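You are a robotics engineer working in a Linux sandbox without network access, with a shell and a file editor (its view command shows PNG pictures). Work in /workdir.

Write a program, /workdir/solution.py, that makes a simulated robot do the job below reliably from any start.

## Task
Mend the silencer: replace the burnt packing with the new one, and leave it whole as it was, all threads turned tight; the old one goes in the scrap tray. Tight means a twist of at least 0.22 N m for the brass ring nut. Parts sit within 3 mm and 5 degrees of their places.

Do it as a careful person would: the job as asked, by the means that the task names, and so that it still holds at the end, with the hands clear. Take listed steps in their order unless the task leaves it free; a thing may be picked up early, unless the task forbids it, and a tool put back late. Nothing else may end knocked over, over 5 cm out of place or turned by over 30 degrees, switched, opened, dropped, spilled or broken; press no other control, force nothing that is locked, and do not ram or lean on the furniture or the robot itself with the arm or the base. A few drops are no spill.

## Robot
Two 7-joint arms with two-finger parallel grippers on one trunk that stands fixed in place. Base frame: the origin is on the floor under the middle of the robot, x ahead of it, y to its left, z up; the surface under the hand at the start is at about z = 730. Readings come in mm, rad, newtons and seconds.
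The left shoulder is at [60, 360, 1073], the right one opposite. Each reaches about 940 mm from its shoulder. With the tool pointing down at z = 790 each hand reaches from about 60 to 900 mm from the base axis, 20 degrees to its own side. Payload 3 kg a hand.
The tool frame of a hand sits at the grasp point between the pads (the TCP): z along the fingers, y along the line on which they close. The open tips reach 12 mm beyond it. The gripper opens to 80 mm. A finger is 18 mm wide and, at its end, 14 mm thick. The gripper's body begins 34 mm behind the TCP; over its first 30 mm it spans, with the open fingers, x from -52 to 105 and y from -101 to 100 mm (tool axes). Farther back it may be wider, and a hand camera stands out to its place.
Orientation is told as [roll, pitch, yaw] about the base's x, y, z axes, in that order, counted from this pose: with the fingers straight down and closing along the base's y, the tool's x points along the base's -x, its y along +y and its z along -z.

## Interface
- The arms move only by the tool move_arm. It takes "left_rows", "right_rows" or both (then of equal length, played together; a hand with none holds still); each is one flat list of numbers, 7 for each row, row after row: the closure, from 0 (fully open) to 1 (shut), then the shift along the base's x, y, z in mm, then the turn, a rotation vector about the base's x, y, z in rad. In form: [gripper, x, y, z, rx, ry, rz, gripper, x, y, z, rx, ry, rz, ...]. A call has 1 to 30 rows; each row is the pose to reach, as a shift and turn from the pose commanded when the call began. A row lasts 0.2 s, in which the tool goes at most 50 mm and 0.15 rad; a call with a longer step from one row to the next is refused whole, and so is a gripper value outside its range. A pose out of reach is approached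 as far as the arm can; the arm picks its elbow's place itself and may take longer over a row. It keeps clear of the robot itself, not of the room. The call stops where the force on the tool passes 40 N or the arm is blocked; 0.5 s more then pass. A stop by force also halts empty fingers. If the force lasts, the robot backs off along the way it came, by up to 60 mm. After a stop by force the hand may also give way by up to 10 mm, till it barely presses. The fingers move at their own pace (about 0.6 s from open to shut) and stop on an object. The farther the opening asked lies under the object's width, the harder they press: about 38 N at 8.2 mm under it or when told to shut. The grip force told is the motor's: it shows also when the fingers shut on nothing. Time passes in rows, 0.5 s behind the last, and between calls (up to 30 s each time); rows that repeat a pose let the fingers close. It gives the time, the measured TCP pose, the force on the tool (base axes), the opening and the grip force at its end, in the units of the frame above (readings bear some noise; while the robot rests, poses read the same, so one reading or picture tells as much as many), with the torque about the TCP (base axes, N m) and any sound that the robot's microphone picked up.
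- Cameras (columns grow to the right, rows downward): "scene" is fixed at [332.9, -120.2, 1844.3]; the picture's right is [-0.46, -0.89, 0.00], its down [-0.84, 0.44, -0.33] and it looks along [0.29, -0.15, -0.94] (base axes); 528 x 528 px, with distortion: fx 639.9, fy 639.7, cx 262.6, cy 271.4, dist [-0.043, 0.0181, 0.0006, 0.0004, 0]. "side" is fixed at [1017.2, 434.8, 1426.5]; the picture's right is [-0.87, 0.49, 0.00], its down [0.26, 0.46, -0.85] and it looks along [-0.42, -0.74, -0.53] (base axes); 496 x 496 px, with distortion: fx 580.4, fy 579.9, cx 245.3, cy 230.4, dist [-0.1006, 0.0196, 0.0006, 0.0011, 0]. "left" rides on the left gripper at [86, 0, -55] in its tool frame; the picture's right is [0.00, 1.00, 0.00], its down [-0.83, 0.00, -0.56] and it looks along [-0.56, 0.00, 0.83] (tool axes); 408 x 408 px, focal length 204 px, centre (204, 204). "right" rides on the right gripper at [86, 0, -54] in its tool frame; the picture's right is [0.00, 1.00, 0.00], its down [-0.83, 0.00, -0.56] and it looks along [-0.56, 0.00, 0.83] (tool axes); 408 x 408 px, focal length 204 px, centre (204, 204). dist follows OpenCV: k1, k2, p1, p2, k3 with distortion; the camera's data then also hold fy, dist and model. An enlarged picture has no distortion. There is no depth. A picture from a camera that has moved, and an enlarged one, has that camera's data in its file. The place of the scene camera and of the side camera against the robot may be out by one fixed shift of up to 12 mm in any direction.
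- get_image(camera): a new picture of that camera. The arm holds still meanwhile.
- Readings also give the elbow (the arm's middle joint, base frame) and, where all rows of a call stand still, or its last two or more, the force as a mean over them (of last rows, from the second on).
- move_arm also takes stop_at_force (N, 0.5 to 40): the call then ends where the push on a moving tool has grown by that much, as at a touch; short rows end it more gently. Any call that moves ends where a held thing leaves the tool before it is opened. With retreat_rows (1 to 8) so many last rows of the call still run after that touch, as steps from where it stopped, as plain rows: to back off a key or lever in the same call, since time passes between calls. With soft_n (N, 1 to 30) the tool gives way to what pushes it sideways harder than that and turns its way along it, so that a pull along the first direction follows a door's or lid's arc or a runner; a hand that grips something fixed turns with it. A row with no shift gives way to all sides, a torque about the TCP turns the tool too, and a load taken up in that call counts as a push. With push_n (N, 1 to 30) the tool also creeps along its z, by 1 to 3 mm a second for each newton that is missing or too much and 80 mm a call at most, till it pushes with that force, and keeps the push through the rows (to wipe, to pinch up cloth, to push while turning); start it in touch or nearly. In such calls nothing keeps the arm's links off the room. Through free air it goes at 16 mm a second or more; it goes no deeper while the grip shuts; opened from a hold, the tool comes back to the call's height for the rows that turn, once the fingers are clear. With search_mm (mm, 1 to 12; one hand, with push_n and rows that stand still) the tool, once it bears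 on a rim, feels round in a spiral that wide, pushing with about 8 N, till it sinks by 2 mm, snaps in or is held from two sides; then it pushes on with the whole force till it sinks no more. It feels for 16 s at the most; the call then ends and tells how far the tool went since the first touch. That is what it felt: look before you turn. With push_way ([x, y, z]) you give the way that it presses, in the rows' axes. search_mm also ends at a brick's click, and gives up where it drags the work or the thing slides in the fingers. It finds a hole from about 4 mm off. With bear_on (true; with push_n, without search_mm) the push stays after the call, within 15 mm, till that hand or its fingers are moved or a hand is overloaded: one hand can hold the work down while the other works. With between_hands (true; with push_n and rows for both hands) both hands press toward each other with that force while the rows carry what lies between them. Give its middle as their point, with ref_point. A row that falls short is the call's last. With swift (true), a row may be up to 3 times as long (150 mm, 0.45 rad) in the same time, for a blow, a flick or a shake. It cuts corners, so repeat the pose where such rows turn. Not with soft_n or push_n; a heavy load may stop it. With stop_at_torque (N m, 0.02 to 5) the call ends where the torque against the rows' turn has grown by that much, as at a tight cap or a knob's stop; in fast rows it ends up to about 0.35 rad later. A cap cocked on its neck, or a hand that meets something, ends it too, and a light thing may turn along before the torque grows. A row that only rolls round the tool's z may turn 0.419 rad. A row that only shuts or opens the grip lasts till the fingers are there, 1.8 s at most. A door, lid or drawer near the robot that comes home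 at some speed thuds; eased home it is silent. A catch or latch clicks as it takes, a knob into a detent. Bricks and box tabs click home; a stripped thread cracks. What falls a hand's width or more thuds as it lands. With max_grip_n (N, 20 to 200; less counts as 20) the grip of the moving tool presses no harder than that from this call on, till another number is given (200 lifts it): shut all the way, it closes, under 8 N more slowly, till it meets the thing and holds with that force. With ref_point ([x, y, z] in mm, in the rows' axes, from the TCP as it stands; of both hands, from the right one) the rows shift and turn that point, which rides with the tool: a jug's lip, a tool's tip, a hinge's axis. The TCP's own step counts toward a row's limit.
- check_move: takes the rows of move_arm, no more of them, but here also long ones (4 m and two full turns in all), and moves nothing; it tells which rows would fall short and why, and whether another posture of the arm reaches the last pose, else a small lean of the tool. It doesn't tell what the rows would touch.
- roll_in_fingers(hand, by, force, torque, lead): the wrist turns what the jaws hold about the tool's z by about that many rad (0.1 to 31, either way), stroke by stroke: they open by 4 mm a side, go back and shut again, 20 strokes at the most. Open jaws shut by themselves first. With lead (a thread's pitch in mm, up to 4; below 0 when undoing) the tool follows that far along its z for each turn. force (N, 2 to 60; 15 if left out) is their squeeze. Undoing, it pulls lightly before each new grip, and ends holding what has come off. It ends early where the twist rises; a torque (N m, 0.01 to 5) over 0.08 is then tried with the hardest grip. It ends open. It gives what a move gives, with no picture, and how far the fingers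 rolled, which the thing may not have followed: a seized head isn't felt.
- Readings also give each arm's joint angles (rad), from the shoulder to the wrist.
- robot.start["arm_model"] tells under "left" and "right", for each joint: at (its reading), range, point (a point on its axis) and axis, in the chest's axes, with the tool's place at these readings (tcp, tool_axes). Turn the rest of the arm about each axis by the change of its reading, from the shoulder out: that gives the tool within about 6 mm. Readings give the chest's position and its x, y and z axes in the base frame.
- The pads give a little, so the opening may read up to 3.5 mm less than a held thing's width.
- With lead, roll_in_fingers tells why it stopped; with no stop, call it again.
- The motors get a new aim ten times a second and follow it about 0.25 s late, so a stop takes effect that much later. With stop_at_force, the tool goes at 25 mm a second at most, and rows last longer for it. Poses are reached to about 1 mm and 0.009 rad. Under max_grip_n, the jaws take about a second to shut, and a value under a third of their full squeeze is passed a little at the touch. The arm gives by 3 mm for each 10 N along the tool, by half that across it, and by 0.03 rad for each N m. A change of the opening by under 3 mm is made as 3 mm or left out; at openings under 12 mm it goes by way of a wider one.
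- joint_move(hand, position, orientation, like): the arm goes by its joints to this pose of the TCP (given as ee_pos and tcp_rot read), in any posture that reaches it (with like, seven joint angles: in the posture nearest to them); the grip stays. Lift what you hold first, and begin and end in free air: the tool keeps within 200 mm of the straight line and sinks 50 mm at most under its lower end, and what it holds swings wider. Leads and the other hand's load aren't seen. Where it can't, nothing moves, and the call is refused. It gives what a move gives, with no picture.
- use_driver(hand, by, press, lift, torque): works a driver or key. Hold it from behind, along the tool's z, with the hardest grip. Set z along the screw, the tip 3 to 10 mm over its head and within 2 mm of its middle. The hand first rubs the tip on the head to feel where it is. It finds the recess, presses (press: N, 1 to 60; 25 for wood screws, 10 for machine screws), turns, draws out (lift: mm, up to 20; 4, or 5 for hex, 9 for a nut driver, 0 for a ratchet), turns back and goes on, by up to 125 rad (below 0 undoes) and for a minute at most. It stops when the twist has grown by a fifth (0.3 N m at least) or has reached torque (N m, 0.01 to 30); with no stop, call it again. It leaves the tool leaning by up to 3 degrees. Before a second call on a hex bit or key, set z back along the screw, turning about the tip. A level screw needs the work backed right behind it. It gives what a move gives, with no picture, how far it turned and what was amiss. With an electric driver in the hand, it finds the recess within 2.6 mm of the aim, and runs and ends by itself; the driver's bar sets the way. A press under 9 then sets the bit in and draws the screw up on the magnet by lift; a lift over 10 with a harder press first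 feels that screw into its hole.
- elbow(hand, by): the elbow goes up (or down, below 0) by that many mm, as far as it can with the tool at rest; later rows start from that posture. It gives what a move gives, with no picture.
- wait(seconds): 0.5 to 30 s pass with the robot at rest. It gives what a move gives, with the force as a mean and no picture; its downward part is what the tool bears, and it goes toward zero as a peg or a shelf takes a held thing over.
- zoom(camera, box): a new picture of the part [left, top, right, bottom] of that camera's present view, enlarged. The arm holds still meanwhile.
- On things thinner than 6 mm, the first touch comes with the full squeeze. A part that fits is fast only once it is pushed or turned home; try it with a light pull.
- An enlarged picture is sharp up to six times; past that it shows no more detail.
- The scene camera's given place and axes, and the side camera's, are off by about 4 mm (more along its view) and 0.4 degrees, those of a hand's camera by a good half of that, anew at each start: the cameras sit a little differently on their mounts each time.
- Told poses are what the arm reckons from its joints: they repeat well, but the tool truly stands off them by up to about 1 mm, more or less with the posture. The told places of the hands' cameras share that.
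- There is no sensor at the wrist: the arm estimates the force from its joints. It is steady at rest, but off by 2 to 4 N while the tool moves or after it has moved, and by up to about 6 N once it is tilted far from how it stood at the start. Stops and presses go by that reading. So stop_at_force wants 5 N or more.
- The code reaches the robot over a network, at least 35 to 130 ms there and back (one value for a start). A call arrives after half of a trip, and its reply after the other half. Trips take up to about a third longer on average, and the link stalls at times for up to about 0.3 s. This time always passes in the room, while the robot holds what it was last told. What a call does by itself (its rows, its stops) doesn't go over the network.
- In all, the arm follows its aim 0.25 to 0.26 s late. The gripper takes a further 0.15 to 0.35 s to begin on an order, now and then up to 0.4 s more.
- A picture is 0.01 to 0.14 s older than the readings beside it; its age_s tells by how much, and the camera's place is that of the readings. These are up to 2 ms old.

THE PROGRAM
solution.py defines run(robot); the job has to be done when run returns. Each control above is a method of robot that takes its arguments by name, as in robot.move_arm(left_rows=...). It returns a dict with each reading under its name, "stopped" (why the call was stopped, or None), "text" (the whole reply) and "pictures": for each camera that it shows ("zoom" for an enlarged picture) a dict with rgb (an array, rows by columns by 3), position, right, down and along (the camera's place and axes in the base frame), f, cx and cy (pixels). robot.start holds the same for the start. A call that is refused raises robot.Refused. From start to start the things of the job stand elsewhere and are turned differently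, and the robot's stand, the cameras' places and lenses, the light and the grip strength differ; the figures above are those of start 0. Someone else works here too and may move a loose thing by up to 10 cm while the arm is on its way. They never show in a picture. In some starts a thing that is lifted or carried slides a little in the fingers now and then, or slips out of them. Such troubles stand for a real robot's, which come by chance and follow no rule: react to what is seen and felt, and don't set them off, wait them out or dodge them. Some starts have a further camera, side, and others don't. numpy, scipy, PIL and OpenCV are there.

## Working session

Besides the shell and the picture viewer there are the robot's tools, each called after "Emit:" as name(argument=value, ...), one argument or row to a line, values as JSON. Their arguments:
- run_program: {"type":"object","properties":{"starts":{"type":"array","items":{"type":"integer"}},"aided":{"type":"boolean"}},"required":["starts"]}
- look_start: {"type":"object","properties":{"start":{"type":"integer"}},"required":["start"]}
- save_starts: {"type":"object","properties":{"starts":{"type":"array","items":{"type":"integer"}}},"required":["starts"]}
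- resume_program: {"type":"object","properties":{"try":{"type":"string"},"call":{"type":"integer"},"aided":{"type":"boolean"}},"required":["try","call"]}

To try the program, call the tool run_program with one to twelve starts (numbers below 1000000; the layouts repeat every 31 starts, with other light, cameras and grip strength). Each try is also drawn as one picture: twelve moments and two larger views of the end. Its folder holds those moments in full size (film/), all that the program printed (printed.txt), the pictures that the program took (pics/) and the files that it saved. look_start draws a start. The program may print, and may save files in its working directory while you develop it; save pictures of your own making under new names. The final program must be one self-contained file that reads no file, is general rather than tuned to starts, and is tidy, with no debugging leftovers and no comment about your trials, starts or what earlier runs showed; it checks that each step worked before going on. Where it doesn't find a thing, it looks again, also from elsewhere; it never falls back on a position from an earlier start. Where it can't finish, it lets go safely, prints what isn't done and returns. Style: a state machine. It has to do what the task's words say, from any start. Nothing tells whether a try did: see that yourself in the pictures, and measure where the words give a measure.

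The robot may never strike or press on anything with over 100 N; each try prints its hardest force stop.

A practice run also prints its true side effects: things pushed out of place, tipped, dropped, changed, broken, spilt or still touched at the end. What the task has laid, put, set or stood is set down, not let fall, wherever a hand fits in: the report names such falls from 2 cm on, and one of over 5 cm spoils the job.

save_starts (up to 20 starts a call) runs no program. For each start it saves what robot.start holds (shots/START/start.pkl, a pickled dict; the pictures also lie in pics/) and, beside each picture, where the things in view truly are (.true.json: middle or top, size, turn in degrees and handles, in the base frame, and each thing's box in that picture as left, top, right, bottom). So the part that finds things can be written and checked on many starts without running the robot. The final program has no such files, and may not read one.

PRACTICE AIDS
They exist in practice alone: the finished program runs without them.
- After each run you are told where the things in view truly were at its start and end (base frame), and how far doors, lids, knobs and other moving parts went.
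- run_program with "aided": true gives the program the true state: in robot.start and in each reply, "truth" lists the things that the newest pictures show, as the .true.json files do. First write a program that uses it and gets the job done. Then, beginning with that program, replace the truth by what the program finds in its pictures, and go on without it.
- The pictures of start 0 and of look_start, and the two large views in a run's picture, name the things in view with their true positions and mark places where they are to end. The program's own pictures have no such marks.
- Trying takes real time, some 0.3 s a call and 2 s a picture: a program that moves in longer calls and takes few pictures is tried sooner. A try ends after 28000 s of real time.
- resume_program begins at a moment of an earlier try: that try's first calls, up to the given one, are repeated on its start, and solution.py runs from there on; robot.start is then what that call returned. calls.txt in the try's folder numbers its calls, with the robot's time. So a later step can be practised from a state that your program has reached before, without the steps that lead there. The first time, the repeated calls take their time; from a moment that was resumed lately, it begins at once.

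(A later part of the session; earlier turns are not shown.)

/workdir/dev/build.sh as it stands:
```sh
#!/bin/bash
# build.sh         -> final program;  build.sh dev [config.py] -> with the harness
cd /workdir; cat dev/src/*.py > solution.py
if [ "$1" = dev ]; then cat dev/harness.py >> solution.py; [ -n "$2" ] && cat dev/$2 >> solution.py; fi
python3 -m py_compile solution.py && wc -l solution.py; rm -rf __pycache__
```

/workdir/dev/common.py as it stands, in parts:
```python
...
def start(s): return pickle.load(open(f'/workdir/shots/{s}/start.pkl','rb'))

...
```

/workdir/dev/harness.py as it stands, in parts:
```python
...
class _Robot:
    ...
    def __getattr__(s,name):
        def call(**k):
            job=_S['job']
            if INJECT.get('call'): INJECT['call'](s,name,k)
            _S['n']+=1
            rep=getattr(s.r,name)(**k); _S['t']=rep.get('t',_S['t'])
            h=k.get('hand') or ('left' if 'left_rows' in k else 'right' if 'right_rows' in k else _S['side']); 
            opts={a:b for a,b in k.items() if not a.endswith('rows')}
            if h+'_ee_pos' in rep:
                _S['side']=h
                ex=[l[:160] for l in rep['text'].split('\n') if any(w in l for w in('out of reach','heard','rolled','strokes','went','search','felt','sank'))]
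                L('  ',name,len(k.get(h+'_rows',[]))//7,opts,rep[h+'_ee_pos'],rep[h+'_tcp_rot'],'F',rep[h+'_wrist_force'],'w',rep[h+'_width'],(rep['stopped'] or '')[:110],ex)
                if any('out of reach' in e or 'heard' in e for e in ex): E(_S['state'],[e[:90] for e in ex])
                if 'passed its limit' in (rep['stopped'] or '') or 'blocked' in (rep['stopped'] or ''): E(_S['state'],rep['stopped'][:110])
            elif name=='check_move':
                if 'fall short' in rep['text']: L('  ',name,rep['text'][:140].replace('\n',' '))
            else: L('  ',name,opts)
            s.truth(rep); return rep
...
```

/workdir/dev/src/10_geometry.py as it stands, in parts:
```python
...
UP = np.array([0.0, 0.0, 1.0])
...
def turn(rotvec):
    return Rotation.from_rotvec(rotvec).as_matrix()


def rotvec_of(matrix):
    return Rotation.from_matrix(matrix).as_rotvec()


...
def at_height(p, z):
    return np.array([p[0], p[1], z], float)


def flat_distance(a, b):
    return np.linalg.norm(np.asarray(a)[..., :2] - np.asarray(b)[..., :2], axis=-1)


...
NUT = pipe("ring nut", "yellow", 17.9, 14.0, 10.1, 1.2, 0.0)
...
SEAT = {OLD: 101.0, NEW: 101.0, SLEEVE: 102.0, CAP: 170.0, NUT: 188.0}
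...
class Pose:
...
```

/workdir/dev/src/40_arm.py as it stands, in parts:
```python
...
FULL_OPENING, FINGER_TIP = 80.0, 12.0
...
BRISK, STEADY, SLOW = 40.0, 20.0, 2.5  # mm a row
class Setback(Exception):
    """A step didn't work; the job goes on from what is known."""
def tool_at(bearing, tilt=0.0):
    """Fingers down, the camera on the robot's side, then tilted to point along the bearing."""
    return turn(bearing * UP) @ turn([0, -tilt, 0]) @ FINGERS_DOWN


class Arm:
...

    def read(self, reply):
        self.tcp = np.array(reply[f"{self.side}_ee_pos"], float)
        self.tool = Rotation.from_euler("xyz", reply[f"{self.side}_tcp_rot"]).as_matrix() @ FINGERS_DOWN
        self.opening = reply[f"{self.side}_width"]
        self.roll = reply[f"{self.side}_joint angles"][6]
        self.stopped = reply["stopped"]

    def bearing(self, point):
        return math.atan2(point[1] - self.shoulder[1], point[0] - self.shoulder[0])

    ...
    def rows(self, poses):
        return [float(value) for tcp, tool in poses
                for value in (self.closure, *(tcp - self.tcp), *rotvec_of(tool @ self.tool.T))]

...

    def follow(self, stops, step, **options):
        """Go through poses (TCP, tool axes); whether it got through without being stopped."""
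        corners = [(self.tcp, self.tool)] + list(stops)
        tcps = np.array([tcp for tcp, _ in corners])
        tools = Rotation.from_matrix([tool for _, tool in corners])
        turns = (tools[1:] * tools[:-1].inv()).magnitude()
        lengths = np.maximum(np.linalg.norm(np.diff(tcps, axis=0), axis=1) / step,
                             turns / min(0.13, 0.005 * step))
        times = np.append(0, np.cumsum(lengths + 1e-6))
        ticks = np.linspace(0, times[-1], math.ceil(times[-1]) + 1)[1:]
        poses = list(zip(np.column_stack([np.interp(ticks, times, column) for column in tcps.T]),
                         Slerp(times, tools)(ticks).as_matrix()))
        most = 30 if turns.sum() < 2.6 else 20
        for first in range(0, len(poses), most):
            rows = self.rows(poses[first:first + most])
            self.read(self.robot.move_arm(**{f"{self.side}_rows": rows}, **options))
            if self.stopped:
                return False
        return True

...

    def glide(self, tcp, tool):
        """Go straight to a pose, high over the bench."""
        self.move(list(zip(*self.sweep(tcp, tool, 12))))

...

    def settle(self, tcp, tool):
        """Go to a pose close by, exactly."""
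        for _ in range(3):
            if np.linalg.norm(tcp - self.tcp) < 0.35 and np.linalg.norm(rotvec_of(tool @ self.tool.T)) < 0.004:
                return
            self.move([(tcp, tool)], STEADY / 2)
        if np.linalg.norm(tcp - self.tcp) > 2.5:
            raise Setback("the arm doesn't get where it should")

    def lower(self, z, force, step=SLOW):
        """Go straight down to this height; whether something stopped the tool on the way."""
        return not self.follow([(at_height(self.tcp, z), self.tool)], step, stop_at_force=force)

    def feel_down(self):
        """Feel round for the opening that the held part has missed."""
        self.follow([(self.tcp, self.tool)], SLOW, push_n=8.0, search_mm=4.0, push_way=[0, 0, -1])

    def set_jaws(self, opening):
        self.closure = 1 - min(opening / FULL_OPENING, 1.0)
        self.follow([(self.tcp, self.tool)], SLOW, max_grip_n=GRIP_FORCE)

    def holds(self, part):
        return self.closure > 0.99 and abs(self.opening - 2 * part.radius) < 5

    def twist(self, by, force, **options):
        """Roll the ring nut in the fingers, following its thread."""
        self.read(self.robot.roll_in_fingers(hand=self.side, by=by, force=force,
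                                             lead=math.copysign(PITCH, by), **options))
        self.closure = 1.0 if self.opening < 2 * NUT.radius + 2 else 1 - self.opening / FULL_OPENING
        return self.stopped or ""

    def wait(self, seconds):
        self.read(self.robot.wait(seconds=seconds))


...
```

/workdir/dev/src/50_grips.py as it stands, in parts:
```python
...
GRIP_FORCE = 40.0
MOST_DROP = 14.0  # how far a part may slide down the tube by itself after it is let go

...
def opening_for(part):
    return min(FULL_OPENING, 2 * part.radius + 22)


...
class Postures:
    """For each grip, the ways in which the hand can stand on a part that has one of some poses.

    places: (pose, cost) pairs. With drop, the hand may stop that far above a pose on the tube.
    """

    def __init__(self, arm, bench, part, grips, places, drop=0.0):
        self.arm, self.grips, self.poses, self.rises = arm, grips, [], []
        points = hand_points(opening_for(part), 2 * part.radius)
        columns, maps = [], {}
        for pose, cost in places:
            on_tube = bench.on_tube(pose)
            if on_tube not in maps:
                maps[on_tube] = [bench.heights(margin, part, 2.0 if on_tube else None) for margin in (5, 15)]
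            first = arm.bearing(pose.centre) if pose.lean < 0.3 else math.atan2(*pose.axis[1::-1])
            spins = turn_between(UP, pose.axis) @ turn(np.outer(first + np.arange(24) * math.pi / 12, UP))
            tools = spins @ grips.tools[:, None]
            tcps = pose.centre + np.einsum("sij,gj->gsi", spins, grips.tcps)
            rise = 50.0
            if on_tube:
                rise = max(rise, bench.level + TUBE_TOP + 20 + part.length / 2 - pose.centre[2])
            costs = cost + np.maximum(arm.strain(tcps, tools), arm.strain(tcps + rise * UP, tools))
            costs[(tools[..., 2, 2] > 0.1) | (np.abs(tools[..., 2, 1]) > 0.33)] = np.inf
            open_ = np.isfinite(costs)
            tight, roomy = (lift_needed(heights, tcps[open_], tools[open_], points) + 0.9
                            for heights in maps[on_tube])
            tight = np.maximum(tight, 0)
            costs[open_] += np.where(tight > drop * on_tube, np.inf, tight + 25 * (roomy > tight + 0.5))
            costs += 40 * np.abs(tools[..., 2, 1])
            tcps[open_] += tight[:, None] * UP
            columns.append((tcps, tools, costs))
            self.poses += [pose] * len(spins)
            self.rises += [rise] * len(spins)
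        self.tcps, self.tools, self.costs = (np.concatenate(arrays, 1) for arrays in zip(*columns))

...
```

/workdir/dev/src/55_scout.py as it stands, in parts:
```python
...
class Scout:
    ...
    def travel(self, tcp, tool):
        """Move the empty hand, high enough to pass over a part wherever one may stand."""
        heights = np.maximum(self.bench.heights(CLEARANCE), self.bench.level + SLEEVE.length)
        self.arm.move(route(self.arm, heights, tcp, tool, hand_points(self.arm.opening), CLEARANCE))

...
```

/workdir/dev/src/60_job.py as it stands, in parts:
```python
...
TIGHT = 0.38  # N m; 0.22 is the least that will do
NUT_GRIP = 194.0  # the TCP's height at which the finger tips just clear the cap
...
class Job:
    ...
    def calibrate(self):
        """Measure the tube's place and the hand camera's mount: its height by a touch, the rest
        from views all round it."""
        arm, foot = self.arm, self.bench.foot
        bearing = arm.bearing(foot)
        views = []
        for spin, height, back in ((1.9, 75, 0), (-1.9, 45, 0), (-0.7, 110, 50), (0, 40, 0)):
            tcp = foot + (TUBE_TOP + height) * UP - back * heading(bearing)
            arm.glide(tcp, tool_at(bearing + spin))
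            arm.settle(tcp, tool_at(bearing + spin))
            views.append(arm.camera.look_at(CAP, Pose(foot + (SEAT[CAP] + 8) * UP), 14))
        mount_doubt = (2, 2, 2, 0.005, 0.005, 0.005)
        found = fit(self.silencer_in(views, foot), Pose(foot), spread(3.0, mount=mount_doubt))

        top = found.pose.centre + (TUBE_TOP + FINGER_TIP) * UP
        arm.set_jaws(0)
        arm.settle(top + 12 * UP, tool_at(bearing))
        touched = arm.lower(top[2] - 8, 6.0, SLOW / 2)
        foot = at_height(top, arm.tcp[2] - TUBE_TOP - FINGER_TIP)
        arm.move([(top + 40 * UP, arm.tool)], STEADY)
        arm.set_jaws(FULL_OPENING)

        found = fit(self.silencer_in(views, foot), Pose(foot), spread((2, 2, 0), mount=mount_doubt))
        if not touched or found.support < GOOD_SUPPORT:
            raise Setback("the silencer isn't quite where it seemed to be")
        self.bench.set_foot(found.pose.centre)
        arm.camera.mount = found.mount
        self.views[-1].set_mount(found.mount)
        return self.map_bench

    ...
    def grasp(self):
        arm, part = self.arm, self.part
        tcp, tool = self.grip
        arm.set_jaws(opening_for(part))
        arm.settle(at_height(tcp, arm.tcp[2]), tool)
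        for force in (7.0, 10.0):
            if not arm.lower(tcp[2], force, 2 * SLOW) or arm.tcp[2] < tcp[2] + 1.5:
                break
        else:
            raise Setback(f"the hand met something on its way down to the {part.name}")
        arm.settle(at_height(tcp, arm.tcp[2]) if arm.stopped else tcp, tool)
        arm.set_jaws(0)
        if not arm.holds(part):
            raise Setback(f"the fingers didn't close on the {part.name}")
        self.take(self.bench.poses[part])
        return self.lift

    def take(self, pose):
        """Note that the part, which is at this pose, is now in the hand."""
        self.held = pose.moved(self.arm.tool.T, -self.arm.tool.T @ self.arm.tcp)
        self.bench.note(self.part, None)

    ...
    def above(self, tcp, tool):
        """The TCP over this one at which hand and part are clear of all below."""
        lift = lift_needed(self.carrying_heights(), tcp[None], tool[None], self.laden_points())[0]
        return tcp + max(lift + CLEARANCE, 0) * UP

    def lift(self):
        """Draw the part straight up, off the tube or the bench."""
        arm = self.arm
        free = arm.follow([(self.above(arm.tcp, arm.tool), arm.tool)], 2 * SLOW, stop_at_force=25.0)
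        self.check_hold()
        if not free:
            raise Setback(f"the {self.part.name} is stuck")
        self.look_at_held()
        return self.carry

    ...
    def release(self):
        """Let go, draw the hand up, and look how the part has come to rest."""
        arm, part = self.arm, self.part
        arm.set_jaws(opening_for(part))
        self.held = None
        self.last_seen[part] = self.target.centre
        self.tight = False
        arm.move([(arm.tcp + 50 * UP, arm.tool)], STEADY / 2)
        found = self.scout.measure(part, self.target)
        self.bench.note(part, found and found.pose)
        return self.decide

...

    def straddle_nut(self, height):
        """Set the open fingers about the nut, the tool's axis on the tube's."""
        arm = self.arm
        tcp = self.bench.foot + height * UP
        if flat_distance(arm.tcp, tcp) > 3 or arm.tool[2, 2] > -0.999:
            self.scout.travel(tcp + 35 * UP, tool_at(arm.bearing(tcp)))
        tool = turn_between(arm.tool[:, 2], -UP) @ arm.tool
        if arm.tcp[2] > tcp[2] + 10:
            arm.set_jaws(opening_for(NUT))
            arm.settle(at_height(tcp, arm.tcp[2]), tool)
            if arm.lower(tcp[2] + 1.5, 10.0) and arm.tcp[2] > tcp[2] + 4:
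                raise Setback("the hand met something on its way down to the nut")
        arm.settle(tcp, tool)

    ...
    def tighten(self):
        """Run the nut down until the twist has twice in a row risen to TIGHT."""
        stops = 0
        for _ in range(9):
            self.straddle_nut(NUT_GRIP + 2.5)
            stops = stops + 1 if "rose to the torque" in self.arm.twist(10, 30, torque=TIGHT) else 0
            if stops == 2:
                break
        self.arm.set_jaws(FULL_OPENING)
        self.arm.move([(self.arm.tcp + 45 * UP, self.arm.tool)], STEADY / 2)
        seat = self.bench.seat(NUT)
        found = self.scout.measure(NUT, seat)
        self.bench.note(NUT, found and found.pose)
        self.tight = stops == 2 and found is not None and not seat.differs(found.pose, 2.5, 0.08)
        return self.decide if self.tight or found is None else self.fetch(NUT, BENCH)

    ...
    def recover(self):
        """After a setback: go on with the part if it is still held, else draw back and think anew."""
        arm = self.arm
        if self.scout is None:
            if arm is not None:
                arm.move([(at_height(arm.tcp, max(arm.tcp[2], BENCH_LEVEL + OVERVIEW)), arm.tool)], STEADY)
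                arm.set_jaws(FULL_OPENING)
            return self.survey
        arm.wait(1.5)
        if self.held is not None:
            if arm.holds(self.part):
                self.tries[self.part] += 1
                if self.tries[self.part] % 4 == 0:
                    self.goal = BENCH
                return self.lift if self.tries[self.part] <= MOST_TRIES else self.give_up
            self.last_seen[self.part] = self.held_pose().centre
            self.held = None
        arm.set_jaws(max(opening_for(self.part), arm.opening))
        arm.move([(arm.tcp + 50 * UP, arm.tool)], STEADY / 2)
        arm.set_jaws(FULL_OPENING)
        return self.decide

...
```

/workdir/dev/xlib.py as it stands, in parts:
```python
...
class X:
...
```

```bash
cd /workdir/runs/014_start0; cut -c1-250 log.txt | sed -n 1,135p | sed 's/move_arm//'
```

```text
0 0s == survey None None
1 2s     8 {} [329.9, 199.9, 1179.4] [-0.002, -0.003, 0.0] F [-1.1, -0.1, -0.1] w 80.0  []
2 4s     8 {} [329.6, -199.5, 1179.1] [-0.003, -0.003, -0.002] F [0.9, 0.8, -0.4] w 80.0  []
3 4s    get_image {'camera': 'scene'}
4 4s    get_image {'camera': 'side'}
5 6s     1 {} [330.2, 200.1, 1181.0] [0.0, 0.0, 0.0] F [-1.2, 0.2, -1.2] w 80.0  []
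6 9s     9 {} [645.4, -276.0, 1081.8] [0.0, 0.002, 0.145] F [0.1, 0.8, -1.3] w 80.0  []
7 9s    get_image {'camera': 'right'}
8 9s    zoom {'camera': 'right', 'box': [157, 183, 259, 285]}
8 9s      fit ring nut sup 0.91 n 288 [761.8, -257.8, 730.9] lean 0.0 ERR [1.8, -2.8, 0.9] 0 tint 0.81
8 9s == calibrate None None
9 14s     15 {} [762.7, -258.8, 1000.9] [0.007, 0.001, 2.046] F [-0.4, 1.3, -1.0] w 80.0  []
10 14s     1 {} [762.1, -257.4, 1001.9] [0.0, -0.004, 2.046] F [0.4, 0.0, -1.9] w 80.0  []
11 15s     1 {} [762.3, -257.3, 1002.1] [-0.005, 0.005, 2.046] F [0.5, 1.5, -0.7] w 80.0  []
12 16s     1 {} [761.3, -258.3, 1002.0] [0.0, -0.004, 2.045] F [0.4, 0.2, -0.2] w 80.0  []
13 16s    zoom {'camera': 'right', 'box': [144, 128, 263, 247]}
14 21s     20 {} [761.5, -258.0, 981.5] [0.007, -0.003, -0.494] F [0.3, 0.2, 0.3] w 80.0  []
15 24s     10 {} [761.7, -257.4, 972.3] [0.0, 0.003, -1.756] F [0.7, 0.3, -0.9] w 80.0  []
16 24s     1 {} [761.6, -257.8, 972.1] [0.0, 0.003, -1.752] F [0.7, -0.4, -0.5] w 80.0  []
17 25s     1 {} [762.3, -257.9, 971.0] [-0.002, -0.005, -1.752] F [0.5, -0.5, -0.4] w 80.0  []
18 26s     1 {} [761.7, -257.6, 972.5] [0.0, 0.002, -1.761] F [0.3, -0.1, -1.9] w 80.0  []
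19 26s    zoom {'camera': 'right', 'box': [135, 139, 275, 279]}
20 29s     10 {} [712.0, -265.9, 1036.7] [0.0, 0.0, -0.548] F [1.1, 1.5, -0.6] w 80.0  []
21 30s     1 {} [712.8, -264.5, 1036.8] [0.0, 0.0, -0.558] F [-0.2, -0.7, -0.5] w 80.0  []
22 30s     1 {} [712.5, -265.4, 1037.0] [0.0, 0.0, -0.558] F [-1.0, 0.1, -0.1] w 80.0  []
23 31s     1 {} [711.2, -265.0, 1037.0] [0.0, 0.0, -0.55] F [0.0, 0.8, -0.5] w 80.0  []
24 31s    zoom {'camera': 'right', 'box': [186, 153, 288, 255]}
25 33s     6 {} [762.3, -257.5, 967.2] [-0.001, 0.002, 0.141] F [-0.4, -0.3, 0.0] w 80.0  []
26 34s     1 {} [762.0, -257.9, 965.8] [0.005, -0.002, 0.152] F [0.2, 0.2, -0.8] w 80.0  []
27 35s     1 {} [761.7, -258.0, 967.5] [-0.005, 0.003, 0.14] F [0.5, 0.3, -0.1] w 80.0  []
28 36s     1 {} [762.3, -257.3, 967.3] [0.004, -0.002, 0.15] F [0.5, -1.7, 0.5] w 80.0  []
29 36s    zoom {'camera': 'right', 'box': [130, 139, 276, 285]}
29 36s      fit ring nut sup 0.90 n 1065 [760.2, -256.3, 731.2] lean 0.0 ERR [0.2, -1.3, 1.2] 0 tint 0.90 mount [1.702, 1.88, 0.22, -0.003, -0.0, 0.004]
30 38s     1 {'max_grip_n': 40.0} [762.3, -257.3, 967.3] [0.002, -0.002, 0.148] F [0.4, -1.8, 0.4] w 0.0  []
31 39s     2 {} [760.0, -256.3, 950.9] [0.002, 0.0, 0.14] F [0.1, 0.4, 0.9] w 0.0  []
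32 40s     1 {} [760.0, -256.4, 951.1] [0.002, 0.0, 0.15] F [0.7, -0.8, 0.1] w 0.0  []
33 40s     1 {} [760.0, -256.9, 951.5] [-0.007, -0.002, 0.141] F [0.3, 0.3, -1.2] w 0.0  []
34 44s     17 {'stop_at_force': 6.0} [760.2, -256.1, 938.4] [-0.005, -0.002, 0.141] F [0.7, 0.5, 0.5] w 0.0 stopped in row 14 (right hand): the force on the tool changed by as much as was asked; the commanded pose now  []
35 45s     3 {} [759.7, -256.2, 978.5] [-0.007, -0.002, 0.142] F [1.9, 0.4, -1.5] w 0.0  []
36 47s     1 {'max_grip_n': 40.0} [759.7, -256.1, 978.8] [-0.007, -0.002, 0.142] F [1.9, 0.2, -1.2] w 79.9  []
36 47s      fit ring nut sup 0.90 n 998 [760.2, -256.3, 730.4] lean 0.0 ERR [0.2, -1.3, 0.4] 0 tint 0.90 mount [1.693, 1.886, 0.95, -0.003, -0.0, 0.004]
36 47s == map_bench None None
36 47s == decide None None
36 47s == search new packing None
37 50s     5 {} [661.5, -271.6, 1080.1] [-0.002, 0.0, 0.152] F [1.3, 1.1, -2.3] w 79.9  []
38 50s    get_image {'camera': 'right'}
38 50s      fit new packing sup 0.93 n 367 [775.3, -177.5, 787.4] lean 0.5 ERR [-0.7, -0.5, 1.4] 0 tint 0.81
39 56s     6 {} [774.9, -175.3, 957.8] [0.0, 0.002, 0.245] F [-0.5, 0.5, 0.3] w 79.9  []
40 56s    get_image {'camera': 'right'}
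41 56s    zoom {'camera': 'right', 'box': [144, 108, 254, 218]}
41 56s      fit new packing sup 0.87 n 361 [775.2, -178.1, 788.5] lean 0.2 ERR [-0.8, -1.1, 2.5] 0 tint 0.84
41 56s      fit new packing sup 0.87 n 361 [775.3, -178.2, 788.3] lean 0.0 ERR [-0.7, -1.2, 2.3] 0 tint 0.84
42 56s    get_image {'camera': 'right'}
42 56s == decide new packing None
42 56s == unscrew ring nut bench
43 59s     3 {} [760.0, -255.3, 958.8] [0.002, -0.002, 0.154] F [1.3, 1.3, -1.1] w 79.9  []
44 60s     1 {'max_grip_n': 40.0} [760.0, -255.7, 959.3] [0.0, -0.002, 0.154] F [0.0, 1.4, -0.2] w 57.9  []
45 61s     1 {} [761.1, -256.4, 959.2] [0.0, -0.002, 0.154] F [-0.9, 1.5, -0.7] w 57.9  []
46 61s     1 {} [760.2, -255.7, 959.2] [0.0, -0.002, 0.154] F [0.0, 0.1, -1.0] w 57.9  []
47 62s     1 {} [759.6, -256.7, 959.2] [0.005, 0.005, 0.154] F [0.4, 0.7, -1.0] w 57.9  []
48 66s     14 {'stop_at_force': 10.0} [760.1, -257.0, 926.6] [0.005, 0.005, 0.154] F [1.4, 1.3, 1.4] w 57.9  []
49 66s     1 {} [759.9, -256.7, 924.1] [0.0, -0.002, 0.154] F [0.0, 0.2, -0.8] w 57.9  []
50 67s     1 {} [760.3, -255.8, 924.9] [0.0, -0.002, 0.154] F [-0.4, 0.4, -0.2] w 57.9  []
51 68s     1 {} [760.3, -255.7, 923.9] [0.0, -0.002, 0.154] F [0.2, 1.1, -1.3] w 57.9  []
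52 128s    roll_in_fingers 0 {'hand': 'right', 'by': -10, 'force': 30, 'lead': -1.5} [760.1, -255.2, 926.9] [0.007, 0.005, 0.717] F [0.4, 0.4, -1.6] w 53.6  ['fingers rolled: -10.001', 'strokes: 6']
53 129s     1 {} [760.4, -256.7, 924.7] [-0.002, 0.003, 0.717] F [0.5, 2.0, -0.3] w 53.6  []
54 130s     1 {} [759.4, -256.3, 923.8] [0.002, -0.005, 0.717] F [0.2, 1.2, -0.5] w 53.6  []
55 131s     1 {} [760.9, -255.7, 925.0] [-0.002, 0.003, 0.717] F [0.7, 0.9, -0.4] w 53.6  []
56 183s    roll_in_fingers 0 {'hand': 'right', 'by': -10, 'force': 30, 'lead': -1.5} [760.3, -255.6, 927.0] [0.002, 0.007, 1.296] F [0.6, 0.3, -0.8] w 53.5  ['fingers rolled: -10.001', 'strokes: 5']
57 184s     1 {} [759.6, -256.5, 924.8] [0.0, -0.002, 1.297] F [0.6, 1.8, -0.6] w 53.5  []
58 184s     1 {} [761.0, -256.0, 924.1] [0.0, -0.002, 1.295] F [0.0, 0.0, 0.6] w 53.5  []
59 185s     1 {} [759.7, -256.7, 925.1] [0.002, 0.007, 1.295] F [0.6, -0.1, -0.6] w 53.5  []
60 243s    roll_in_fingers 0 {'hand': 'right', 'by': -10, 'force': 30, 'lead': -1.5} [760.0, -256.5, 928.4] [0.004, 0.009, -1.985] F [1.1, 2.4, -0.7] w 34.5 the arm was blocked; the commanded pose is now the measured one ['fingers rolled: -8.151', 's
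60 243s !! unscrew the arm was blocked; the commanded pose is now the measured one
60 243s == lift ring nut bench
61 244s     7 {'stop_at_force': 25.0} [760.0, -256.5, 928.4] [0.004, 0.007, -1.985] F [-0.6, -1.2, -1.0] w 34.5 stopped in row 2 (right hand): the arm was blocked; the commanded pose is now the measured one []
61 244s !! lift stopped in row 2 (right hand): the arm was blocked; the commanded pose is now the measured one
61 244s !! setback the ring nut is stuck
61 244s == recover ring nut bench
62 246s    wait 0 {'seconds': 1.5} [760.0, -256.5, 928.4] [0.004, 0.007, -1.985] F [-0.4, -1.7, -0.9] w 34.5  []
62 246s == lift ring nut bench
63 247s     7 {'stop_at_force': 25.0} [760.0, -256.5, 928.4] [0.004, 0.005, -1.985] F [1.1, -1.6, -1.3] w 34.5 stopped in row 2 (right hand): the arm was blocked; the commanded pose is now the measured one []
63 247s !! lift stopped in row 2 (right hand): the arm was blocked; the commanded pose is now the measured one
63 247s !! setback the ring nut is stuck
63 247s == recover ring nut bench
64 249s    wait 0 {'seconds': 1.5} [760.0, -256.5, 928.4] [0.004, 0.005, -1.985] F [1.0, -1.8, -1.2] w 34.5  []
64 249s == lift ring nut bench
65 250s     7 {'stop_at_force': 25.0} [760.0, -256.5, 928.4] [0.004, 0.003, -1.985] F [3.8, -6.7, 0.6] w 34.5 stopped in row 2 (right hand): the arm was blocked; the commanded pose is now the measured one []
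65 250s !! lift stopped in row 2 (right hand): the arm was blocked; the commanded pose is now the measured one
65 250s !! setback the ring nut is stuck
65 250s == recover ring nut bench
66 252s    wait 0 {'seconds': 1.5} [760.0, -256.5, 928.4] [0.004, 0.003, -1.985] F [3.6, -6.9, 0.8] w 34.5  []
66 252s == lift ring nut bench
67 253s     7 {'stop_at_force': 25.0} [760.0, -256.4, 928.5] [0.003, 0.0, -1.984] F [1.7, -8.9, -1.4] w 34.5 stopped in row 3 (right hand): the arm was blocked; the commanded pose is now the measured one []
67 253s !! lift stopped in row 3 (right hand): the arm was blocked; the commanded pose is now the measured one
67 253s !! setback the ring nut is stuck
67 253s == recover ring nut bench
68 256s    wait 0 {'seconds': 1.5} [760.0, -256.4, 928.5] [0.003, 0.0, -1.984] F [1.9, -6.6, -1.5] w 34.5  []
68 256s == lift ring nut bench
69 258s     7 {'stop_at_force': 25.0} [759.1, -257.0, 959.3] [0.002, 0.0, -1.984] F [0.1, 1.1, -2.0] w 34.5  []
70 258s    zoom {'camera': 'right', 'box': [131, 207, 278, 353]}
70 258s      fit ring nut sup 0.90 n 110 [759.7, -257.0, 955.6] lean 0.5 ERR [-0.3, -1.0, 0.6] 0 tint 1.00
70 258s == carry ring nut bench
70 258s !! setback there is no way to set the ring nut down as it is held
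70 258s == recover ring nut bench
71 260s    wait 0 {'seconds': 1.5} [759.7, -257.6, 959.4] [0.003, 0.0, -1.984] F [-0.2, 1.7, -2.2] w 34.5  []
71 260s == lift ring nut bench
72 261s     1 {'stop_at_force': 25.0} [759.7, -257.6, 959.4] [0.003, 0.0, -1.984] F [-0.3, 1.7, -2.2] w 34.5  []
73 261s    zoom {'camera': 'right', 'box': [131, 209, 281, 359]}
73 261s      fit ring nut sup 0.88 n 110 [760.3, -257.2, 955.6] lean 0.3 ERR [0.3, -1.2, 0.6] 0 tint 1.00
73 261s == carry ring nut bench
73 261s !! setback there is no way to set the ring nut down as it is held
73 261s == recover ring nut bench
74 264s    wait 0 {'seconds': 1.5} [759.7, -257.6, 959.4] [0.003, 0.0, -1.984] F [-0.2, 1.7, -2.2] w 34.5  []
74 264s == lift ring nut bench
75 264s     1 {'stop_at_force': 25.0} [759.7, -257.6, 959.4] [0.003, 0.0, -1.984] F [-0.2, 1.6, -2.2] w 34.5  []
76 264s    zoom {'camera': 'right', 'box': [130, 208, 281, 358]}
76 264s      fit ring nut sup 0.87 n 110 [760.2, -257.4, 955.5] lean 0.4 ERR [0.2, -1.4, 0.5] 0 tint 1.00
76 264s == carry ring nut bench
76 264s !! setback there is no way to set the ring nut down as it is held
76 264s == recover ring nut bench
77 267s    wait 0 {'seconds': 1.5} [759.7, -257.6, 959.4] [0.003, 0.0, -1.984] F [-0.3, 1.7, -2.1] w 34.5  []
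77 267s == lift ring nut bench
78 268s     1 {'stop_at_force': 25.0} [759.7, -257.6, 959.4] [0.003, 0.0, -1.984] F [-0.3, 1.6, -2.1] w 34.5  []
79 268s    zoom {'camera': 'right', 'box': [130, 208, 281, 358]}
79 268s      fit ring nut sup 0.92 n 110 [760.3, -257.3, 955.6] lean 0.4 ERR [0.3, -1.3, 0.6] 0 tint 1.00
79 268s == carry ring nut bench
79 268s !! setback there is no way to set the ring nut down as it is held
79 268s == recover ring nut bench
80 270s    wait 0 {'seconds': 1.5} [759.7, -257.6, 959.4] [0.003, 0.0, -1.984] F [-0.3, 1.7, -2.1] w 34.5  []
80 270s == lift ring nut bench
81 271s     1 {'stop_at_force': 25.0} [759.7, -257.6, 959.4] [0.003, 0.0, -1.984] F [-0.3, 1.6, -2.1] w 34.5  []
82 271s    zoom {'camera': 'right', 'box': [130, 208, 281, 358]}
82 271s      fit ring nut sup 0.90 n 110 [760.3, -257.3, 955.6] lean 0.4 ERR [0.3, -1.3, 0.6] 0 tint 1.00
82 271s == carry ring nut bench
```

View /workdir/runs/014_start0/film.png

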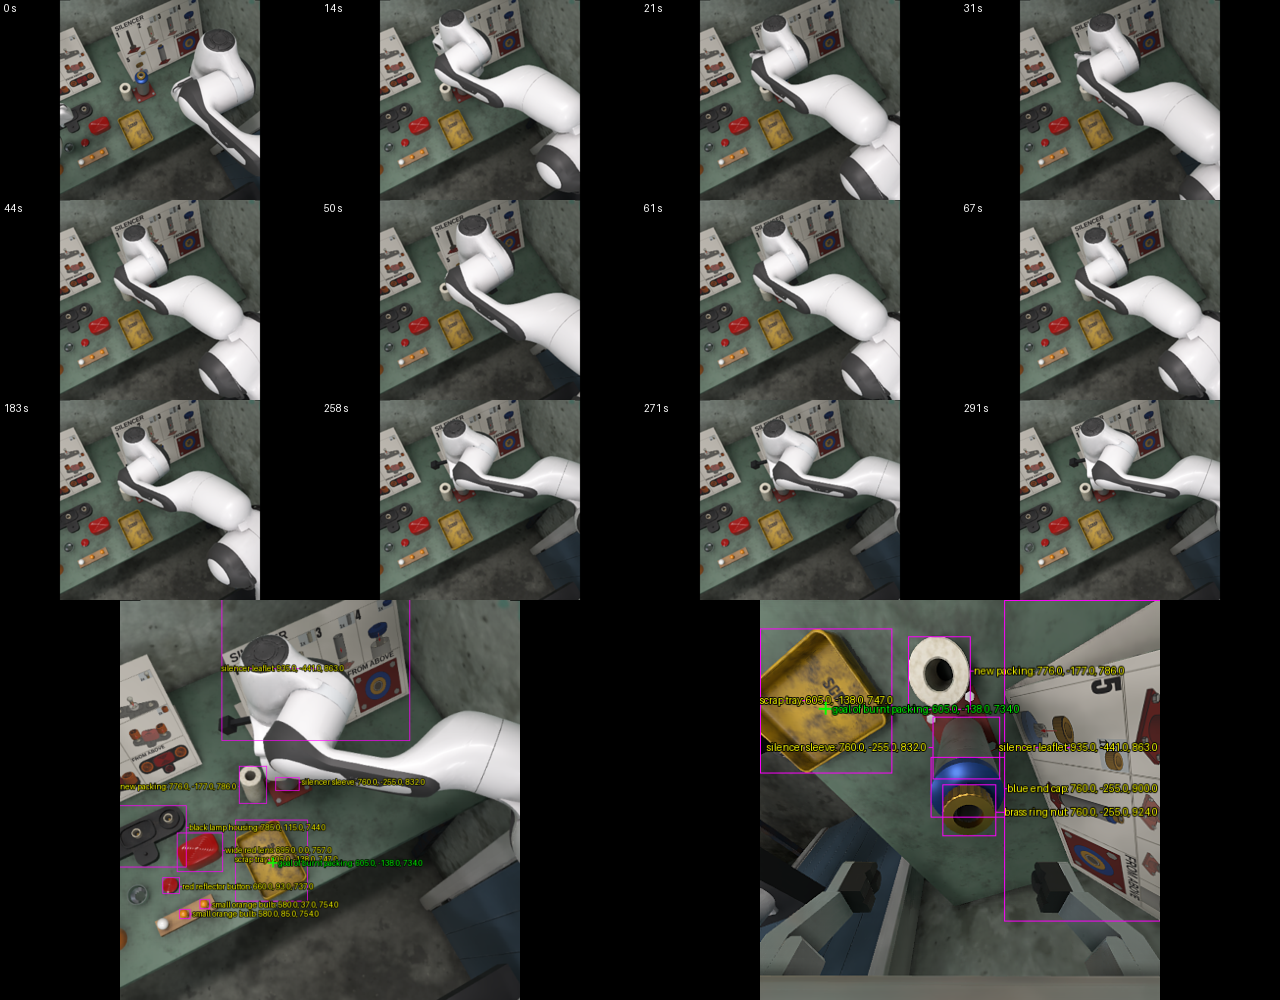

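```bash
cd /workdir; cat > dev/e9.py <<'EOF'
def run(robot):
    x=X(robot,'right'); x.g=0.3
    import io,contextlib
    def q(f,*a,**k):
        with contextlib.redirect_stdout(io.StringIO()): return f(*a,**k)
    def st(tag,r):
        x.last=r
        print(tag,'t',r['t'],'yaw',r['right_tcp_rot'][2],'z',r['right_ee_pos'][2],'w',r['right_width'],r['right_joint angles'],r['right_elbow'],[l.split('z')[-1][-60:] for l in r['text'].split('\n') if l.startswith(('right joints allow','fingers rolled','strokes'))],(r['stopped'] or '')[:40])
    st('start',robot.start); print([l for l in robot.start['text'].split('\n') if 'allow' in l])
    for by in (-1,-1,-2.5,-2.5,-5):
        st(by,robot.roll_in_fingers(hand='right',by=by,force=30,lead=-1.5))
        if x.last['stopped']: break
    st('elbow',robot.elbow(hand='right',by=200))
EOF
cat dev/xlib.py dev/e9.py > solution.py
```

```text
(no output)
```

Emit:
resume_program(
  try="014_start0",
  call=59,
)

```text
start 0: the program ran to its end; ended at 300 s after 6 calls; force stops 0; side effects: none; picture: runs/015_start0/film.png
truly, at the start (base frame, mm): new packing middle [776.0, -177.0, 786.0], turned -21.0 degrees; silencer sleeve middle [760.0, -255.0, 832.0], turned -90.0 degrees; blue end cap middle [760.0, -255.0, 900.0], turned -90.0 degrees; brass ring nut middle [760.0, -255.0, 918.0], turned -90.0 degrees; scrap tray top [605.0, -138.0, 734.0], turned -90.0 degrees; large white bulb middle [580.0, 133.0, 757.0], turned -90.0 degrees; small orange bulb middle [580.0, 85.0, 754.0], turned -90.0 degrees; small orange bulb middle [580.0, 37.0, 754.0], turned -90.0 degrees; wide red lens middle [695.0, 0.0, 757.0], turned -90.0 degrees; round orange lens middle [605.0, 250.0, 754.0], turned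 -90.0 degrees; red reflector button middle [660.0, 93.0, 737.0], turned -90.0 degrees; bulb rack middle [580.0, 85.0, 737.0], turned -90.0 degrees; chrome reflector bowl middle [670.0, 165.0, 741.0], turned -90.0 degrees; round orange lens middle [705.0, 250.0, 754.0], turned -90.0 degrees; black lamp housing middle [785.0, 115.0, 744.0], turned -90.0 degrees; scrap tray middle [605.0, -138.0, 747.0], turned -90.0 degrees
truly, at the end (base frame, mm): new packing middle [776.0, -177.0, 786.0], turned -21.0 degrees; silencer sleeve middle [760.0, -255.0, 832.0], turned -90.0 degrees; blue end cap middle [760.0, -255.0, 900.0], turned -90.0 degrees; brass ring nut middle [760.0, -255.0, 924.0], turned 0.0 degrees; scrap tray top [605.0, -138.0, 734.0], turned -90.0 degrees; scrap tray middle [605.0, -138.0, 747.0], turned -90.0 degrees; silencer leaflet middle [935.0, -441.0, 863.0], turned -88.0 degrees; wide red lens middle [695.0, 0.0, 757.0], turned -90.0 degrees; small orange bulb middle [580.0, 37.0, 754.0], turned -90.0 degrees; red reflector button middle [660.0, 93.0, 737.0], turned -90.0 degrees; black lamp housing middle [785.0, 115.0, 744.0], turned -90.0 degrees; small orange bulb middle [580.0, 85.0, 754.0], turned -90.0 degrees; bulb rack middle [580.0, 85.0, 737.0], turned -90.0 degrees
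start t 185.2 yaw 1.295 z 924.9 w 53.5 [-0.019, 0.653, 0.211, 1.517, -0.159, 0.995, -1.059] [316.1, -348.0, 1274.9] [' of: [3.491, -2.793]'] 
["right joints allow a turn about the tool's z of: [3.491, -2.793]"]
-1 t 191.9 yaw 2.298 z 925.2 w 53.5 [-0.154, 0.681, 0.382, 1.508, -0.288, 1.009, -1.993] [320.0, -369.2, 1270.0] ['fingers rolled: -0.995', 'strokes: 1'] 
-1 t 198.6 yaw -2.986 z 925.4 w 53.5 [-0.279, 0.726, 0.552, 1.497, -0.421, 1.037, -2.92] [323.9, -391.1, 1263.0] ['fingers rolled: -0.995', 'strokes: 1'] 
-2.5 t 217.3 yaw -2.597 z 926.0 w 53.6 [-0.326, 0.738, 0.616, 1.506, -0.473, 1.044, -3.281] [323.8, -398.9, 1260.8] ['fingers rolled: -2.496', 'strokes: 2'] 
-2.5 t 255.9 yaw -3.138 z 927.1 w 53.5 [-0.264, 0.707, 0.527, 1.513, -0.394, 1.021, -2.782] [320.9, -387.9, 1267.1] ['fingers rolled: -2.496', 'strokes: 4'] 
-5 t 298.6 yaw 1.838 z 929.3 w 54.6 [-0.094, 0.654, 0.309, 1.52, -0.223, 0.995, -1.562] [316.0, -358.9, 1276.2] ['fingers rolled: -4.992', 'strokes: 4'] 
elbow t 299.5 yaw 1.838 z 929.3 w 54.6 [-0.094, 0.654, 0.309, 1.52, -0.223, 0.995, -1.562] [316.0, -358.9, 1276.2] []
```

```bash
cd /workdir; grep -rho "changed by as much as was asked.*" runs/0{0,1}*/printed.txt runs/010*/log.txt | sort | uniq -c | sort -rn | head -3 | cut -c1-400
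cd dev/src; python3 - <<'EOF'
def sub(f,a,b,n=1):
    s=open(f).read(); assert s.count(a)>=1,(f,a); open(f,'w').write(s.replace(a,b,n))
f='40_arm.py'
sub(f,'''    def read(self, reply):
''','''    def read(self, reply, aim=None):
        """Take the readings. aim: the commanded pose, where that isn't the measured one."""
''')
sub(f,'''        self.stopped = reply["stopped"]
''','''        self.stopped = reply["stopped"]
        self.aim = (self.tcp, self.tool) if aim is None or self.stopped else aim
''')
sub(f,'''(self.closure, *(tcp - self.tcp), *rotvec_of(tool @ self.tool.T))]''','''(self.closure, *(tcp - self.aim[0]), *rotvec_of(tool @ self.aim[1].T))]''')
s=open(f).read()
a=s.index('    def follow('); b=s.index('    def glide(')
s=s[:a]+'''    def play(self, poses, **options):
        """One row for each pose (TCP, tool axes); whether they ran without a stop."""
        self.read(self.robot.move_arm(**{f"{self.side}_rows": self.rows(poses)}, **options), poses[-1])
        return not self.stopped

    def follow(self, stops, step, **options):
        """Go through poses at step mm a row, and come to rest; whether nothing stopped the arm."""
        corners = [self.aim] + list(stops)
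        tcps = np.array([tcp for tcp, _ in corners])
        tools = Rotation.from_matrix([tool for _, tool in corners])
        turns = (tools[1:] * tools[:-1].inv()).magnitude()
        lengths = np.maximum(np.linalg.norm(np.diff(tcps, axis=0), axis=1) / step,
                             turns / min(0.13, 0.005 * step))
        times = np.append(0, np.cumsum(lengths + 1e-6))
        ticks = np.linspace(0, times[-1], math.ceil(times[-1]) + 1)[1:]
        poses = list(zip(np.column_stack([np.interp(ticks, times, column) for column in tcps.T]),
                         Slerp(times, tools)(ticks).as_matrix())) + 2 * corners[-1:]
        most = 30 if turns.sum() < 2.6 else 20
        return all(self.play(poses[first:first + most], **options) for first in range(0, len(poses), most))

    def move(self, stops, step=BRISK):
        """Go through poses in free air."""
        if not self.follow(stops, step):
            raise Setback(f"the arm was stopped: {self.stopped}")

    def rise(self, height):
        self.move([(self.aim[0] + height * UP, self.aim[1])], STEADY / 2)

'''+s[b:]
a=s.index('    def settle('); b=s.index('    def holds(')
s=s[:a]+'''    def settle(self, tcp, tool):
        """Go to a pose close by, exactly. The arm makes no step under 1 mm or 0.009 rad, so it
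        comes in from a little way off."""
        for _ in range(3):
            self.move([(tcp + 4 * UP, turn(0.04 * UP) @ tool)], STEADY)
            self.move([(tcp, tool)], STEADY)
            if flat_distance(tcp, self.tcp) < 0.5 and np.linalg.norm(rotvec_of(tool @ self.tool.T)) < 0.005:
                return
            self.aim = self.tcp, self.tool
        if np.linalg.norm(tcp - self.tcp) > 2.5:
            raise Setback("the arm doesn't get where it should")

    def lower(self, z, force, step=SLOW):
        """Go straight down to this height; whether something stopped the tool on the way."""
        return not self.follow([(at_height(self.aim[0], z), self.aim[1])], step, stop_at_force=force)

    def feel_down(self):
        """Feel round for the opening that the held part has missed."""
        self.play([self.aim], push_n=8.0, search_mm=4.0, push_way=[0, 0, -1])
        self.aim = self.tcp, self.tool

    def set_jaws(self, opening):
        self.closure = 1 - min(opening / FULL_OPENING, 1.0)
        self.play([self.aim], max_grip_n=GRIP_FORCE)

'''+s[b:]
s=s.replace('''    def twist(self, by''','''    def wound_up(self, point, way):
        """The tool's axes over a point from which half a turn about its z, one way (1) or the
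        other (-1), keeps joint 7 near the middle of its range, so that the elbow stays put."""
        return tool_at(self.bearing(point) - self.roll_sign * self.roll_range.mean() + way * math.pi / 2)

    def twist(self, by''')
s=s.replace('''        self.read(self.robot.wait(seconds=seconds))
''','''        self.read(self.robot.wait(seconds=seconds), self.aim)

    def raise_elbow(self):
        self.read(self.robot.elbow(hand=self.side, by=150))
''')
open(f,'w').write(s)

f='50_grips.py'
sub(f,'''MOST_DROP = 14.0  # how far a part may slide down the tube by itself after it is let go''','''MOST_DROP = 14.0  # how far a part may have left to go when it is let go''')
sub(f,'''With drop, the hand may stop that far above a pose on the tube.''','''With drop, the hand may stop that far above a pose.''')
sub(f,'''np.where(tight > drop * on_tube, np.inf, tight + 25 * (roomy > tight + 0.5))''','''np.where(tight > drop, np.inf, tight * (1 if on_tube else 20) + 25 * (roomy > tight + 0.5))''')

f='60_job.py'
s=open(f).read()
s=s.replace('arm.move([(top + 40 * UP, arm.tool)], STEADY)','arm.rise(40)')
s=s.replace('arm.move([(arm.tcp + 50 * UP, arm.tool)], STEADY / 2)','arm.rise(50)')
s=s.replace('self.arm.move([(self.arm.tcp + 45 * UP, self.arm.tool)], STEADY / 2)','self.arm.rise(45)')
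s=s.replace('''            arm.settle(tcp, tool_at(bearing + spin))
''','')
s=s.replace('''        arm.settle(at_height(tcp, arm.tcp[2]) if arm.stopped else tcp, tool)
''','')
s=s.replace('arm.follow([(self.above(arm.tcp, arm.tool), arm.tool)], 2 * SLOW','arm.follow([(self.above(*arm.aim), arm.aim[1])], 2 * SLOW')
a=s.index('    def straddle_nut('); b=s.index('            if stops == 2:')
s=s[:a]+'''    def turn_nut(self, way, height, squeeze, **options):
        """Set the open fingers about the nut and give it two turns, on (1) or off (-1)."""
        arm = self.arm
        tcp = self.bench.foot + height * UP
        tool = arm.wound_up(tcp, way)
        if flat_distance(arm.tcp, tcp) > 3 or arm.tcp[2] > tcp[2] + 12:
            self.scout.travel(tcp + 35 * UP, tool)
            arm.set_jaws(opening_for(NUT))
            if arm.lower(tcp[2], 10.0, 2 * SLOW) and arm.tcp[2] > tcp[2] + 4:
                raise Setback("the hand met something on its way down to the nut")
        else:
            arm.glide(tcp + 4 * UP, tool)
        arm.settle(tcp, tool)
        return arm.twist(way * 4 * math.pi, squeeze, **options)

    def unscrew(self):
        arm = self.arm
        self.tight = False
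        for higher, squeeze in ((0, 30), (2.5, 30), (5, 30), (0, 45), (2.5, 60), (5, 60)):
            self.turn_nut(-1, NUT_GRIP + higher, squeeze)
            if arm.holds(NUT):
                self.take(Pose(arm.tcp - (NUT_GRIP - SEAT[NUT]) * UP))
                return self.lift
        raise Setback("the nut doesn't come off")

    def tighten(self):
        """Run the nut down until the twist has twice in a row risen to TIGHT."""
        stops = 0
        for _ in range(7):
            stopped = self.turn_nut(1, NUT_GRIP + 3.5, 30, torque=TIGHT)
            stops = stops + 1 if "rose to the torque" in stopped else 0
'''+s[b:]
s=s.replace('''        arm.wait(1.5)
        if self.held''','''        if "blocked" in (arm.stopped or ""):
            arm.raise_elbow()
        arm.wait(1.5)
        if self.held''')
open(f,'w').write(s)
EOF
cd ..; sed -i "s/'w',rep\[h+'_width'\],(rep\['stopped'\] or '')\[:110\],ex)/'w',rep[h+'_width'],'q7',rep[h+'_joint angles'][6],'el',r1(rep[h+'_elbow'],0),(rep['stopped'] or '').replace('the force on the tool changed by as much as was asked','TOUCH')[:200],ex or '')/" harness.py; ./build.sh dev
```

```text
      1 changed by as much as was asked; the commanded pose now lies on the row's line, as far along as the tool got ['stops so far: 1, the hardest at 41 N', "stopped in row 7 (right hand): the force on the tool changed by as much as was asked; the commanded pose now lies on the row's line, as far along as the tool got"] []
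      1 changed by as much as was asked; the commanded pose now lies on the row's line, as far along as the tool got ['stops so far: 1, the hardest at 41 N', "stopped in row 3 (right hand): the force on the tool changed by as much as was asked; the commanded pose now lies on the row's line, as far along as the tool got"] []
      1 changed by as much as was asked; the commanded pose now lies on the row's line, as far along as the tool got ["stopped in row 5 (right hand): the force on the tool changed by as much as was asked; the commanded pose now lies on the row's line, as far along as the tool got"] []
1706 solution.py
```

Emit:
run_program(
  starts=[0],
  aided=true,
)

```text
start 0: the program ran to its end; ended at 427 s after 192 calls; force stops 0; side effects: none; picture: runs/016_start0/film.png
truly, at the start (base frame, mm): new packing middle [776.0, -177.0, 786.0], turned -21.0 degrees; silencer sleeve middle [760.0, -255.0, 832.0], turned -90.0 degrees; blue end cap middle [760.0, -255.0, 900.0], turned -90.0 degrees; brass ring nut middle [760.0, -255.0, 918.0], turned -90.0 degrees; scrap tray top [605.0, -138.0, 734.0], turned -90.0 degrees; large white bulb middle [580.0, 133.0, 757.0], turned -90.0 degrees; small orange bulb middle [580.0, 85.0, 754.0], turned -90.0 degrees; small orange bulb middle [580.0, 37.0, 754.0], turned -90.0 degrees; wide red lens middle [695.0, 0.0, 757.0], turned -90.0 degrees; round orange lens middle [605.0, 250.0, 754.0], turned -90.0 degrees; red reflector button middle [660.0, 93.0, 737.0], turned -90.0 degrees; bulb rack middle [580.0, 85.0, 737.0], turned -90.0 degrees; chrome reflector bowl middle [670.0, 165.0, 741.0], turned -90.0 degrees; round orange lens middle [705.0, 250.0, 754.0], turned -90.0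 degrees; black lamp housing middle [785.0, 115.0, 744.0], turned -90.0 degrees; scrap tray middle [605.0, -138.0, 747.0], turned -90.0 degrees
truly, at the end (base frame, mm): new packing middle [776.0, -177.0, 786.0], turned -21.0 degrees; silencer sleeve middle [760.0, -255.0, 832.0], turned -90.0 degrees; blue end cap middle [709.0, -417.0, 741.0], turned -97.0 degrees; brass ring nut middle [637.0, -345.0, 737.0], turned -1.0 degrees; burnt packing middle [760.0, -255.0, 831.0], turned -90.0 degrees; scrap tray top [605.0, -138.0, 734.0], turned -90.0 degrees
grasp: the fingers didn't close on the burnt packing
Not done: the new packing isn't in the silencer.
Not done: the silencer isn't put together with the new packing.
Not done: the ring nut hasn't been turned tight.
Not done: the burnt packing isn't in the tray.
t 427.4 calls 192 cpu 113 setbacks 1
```

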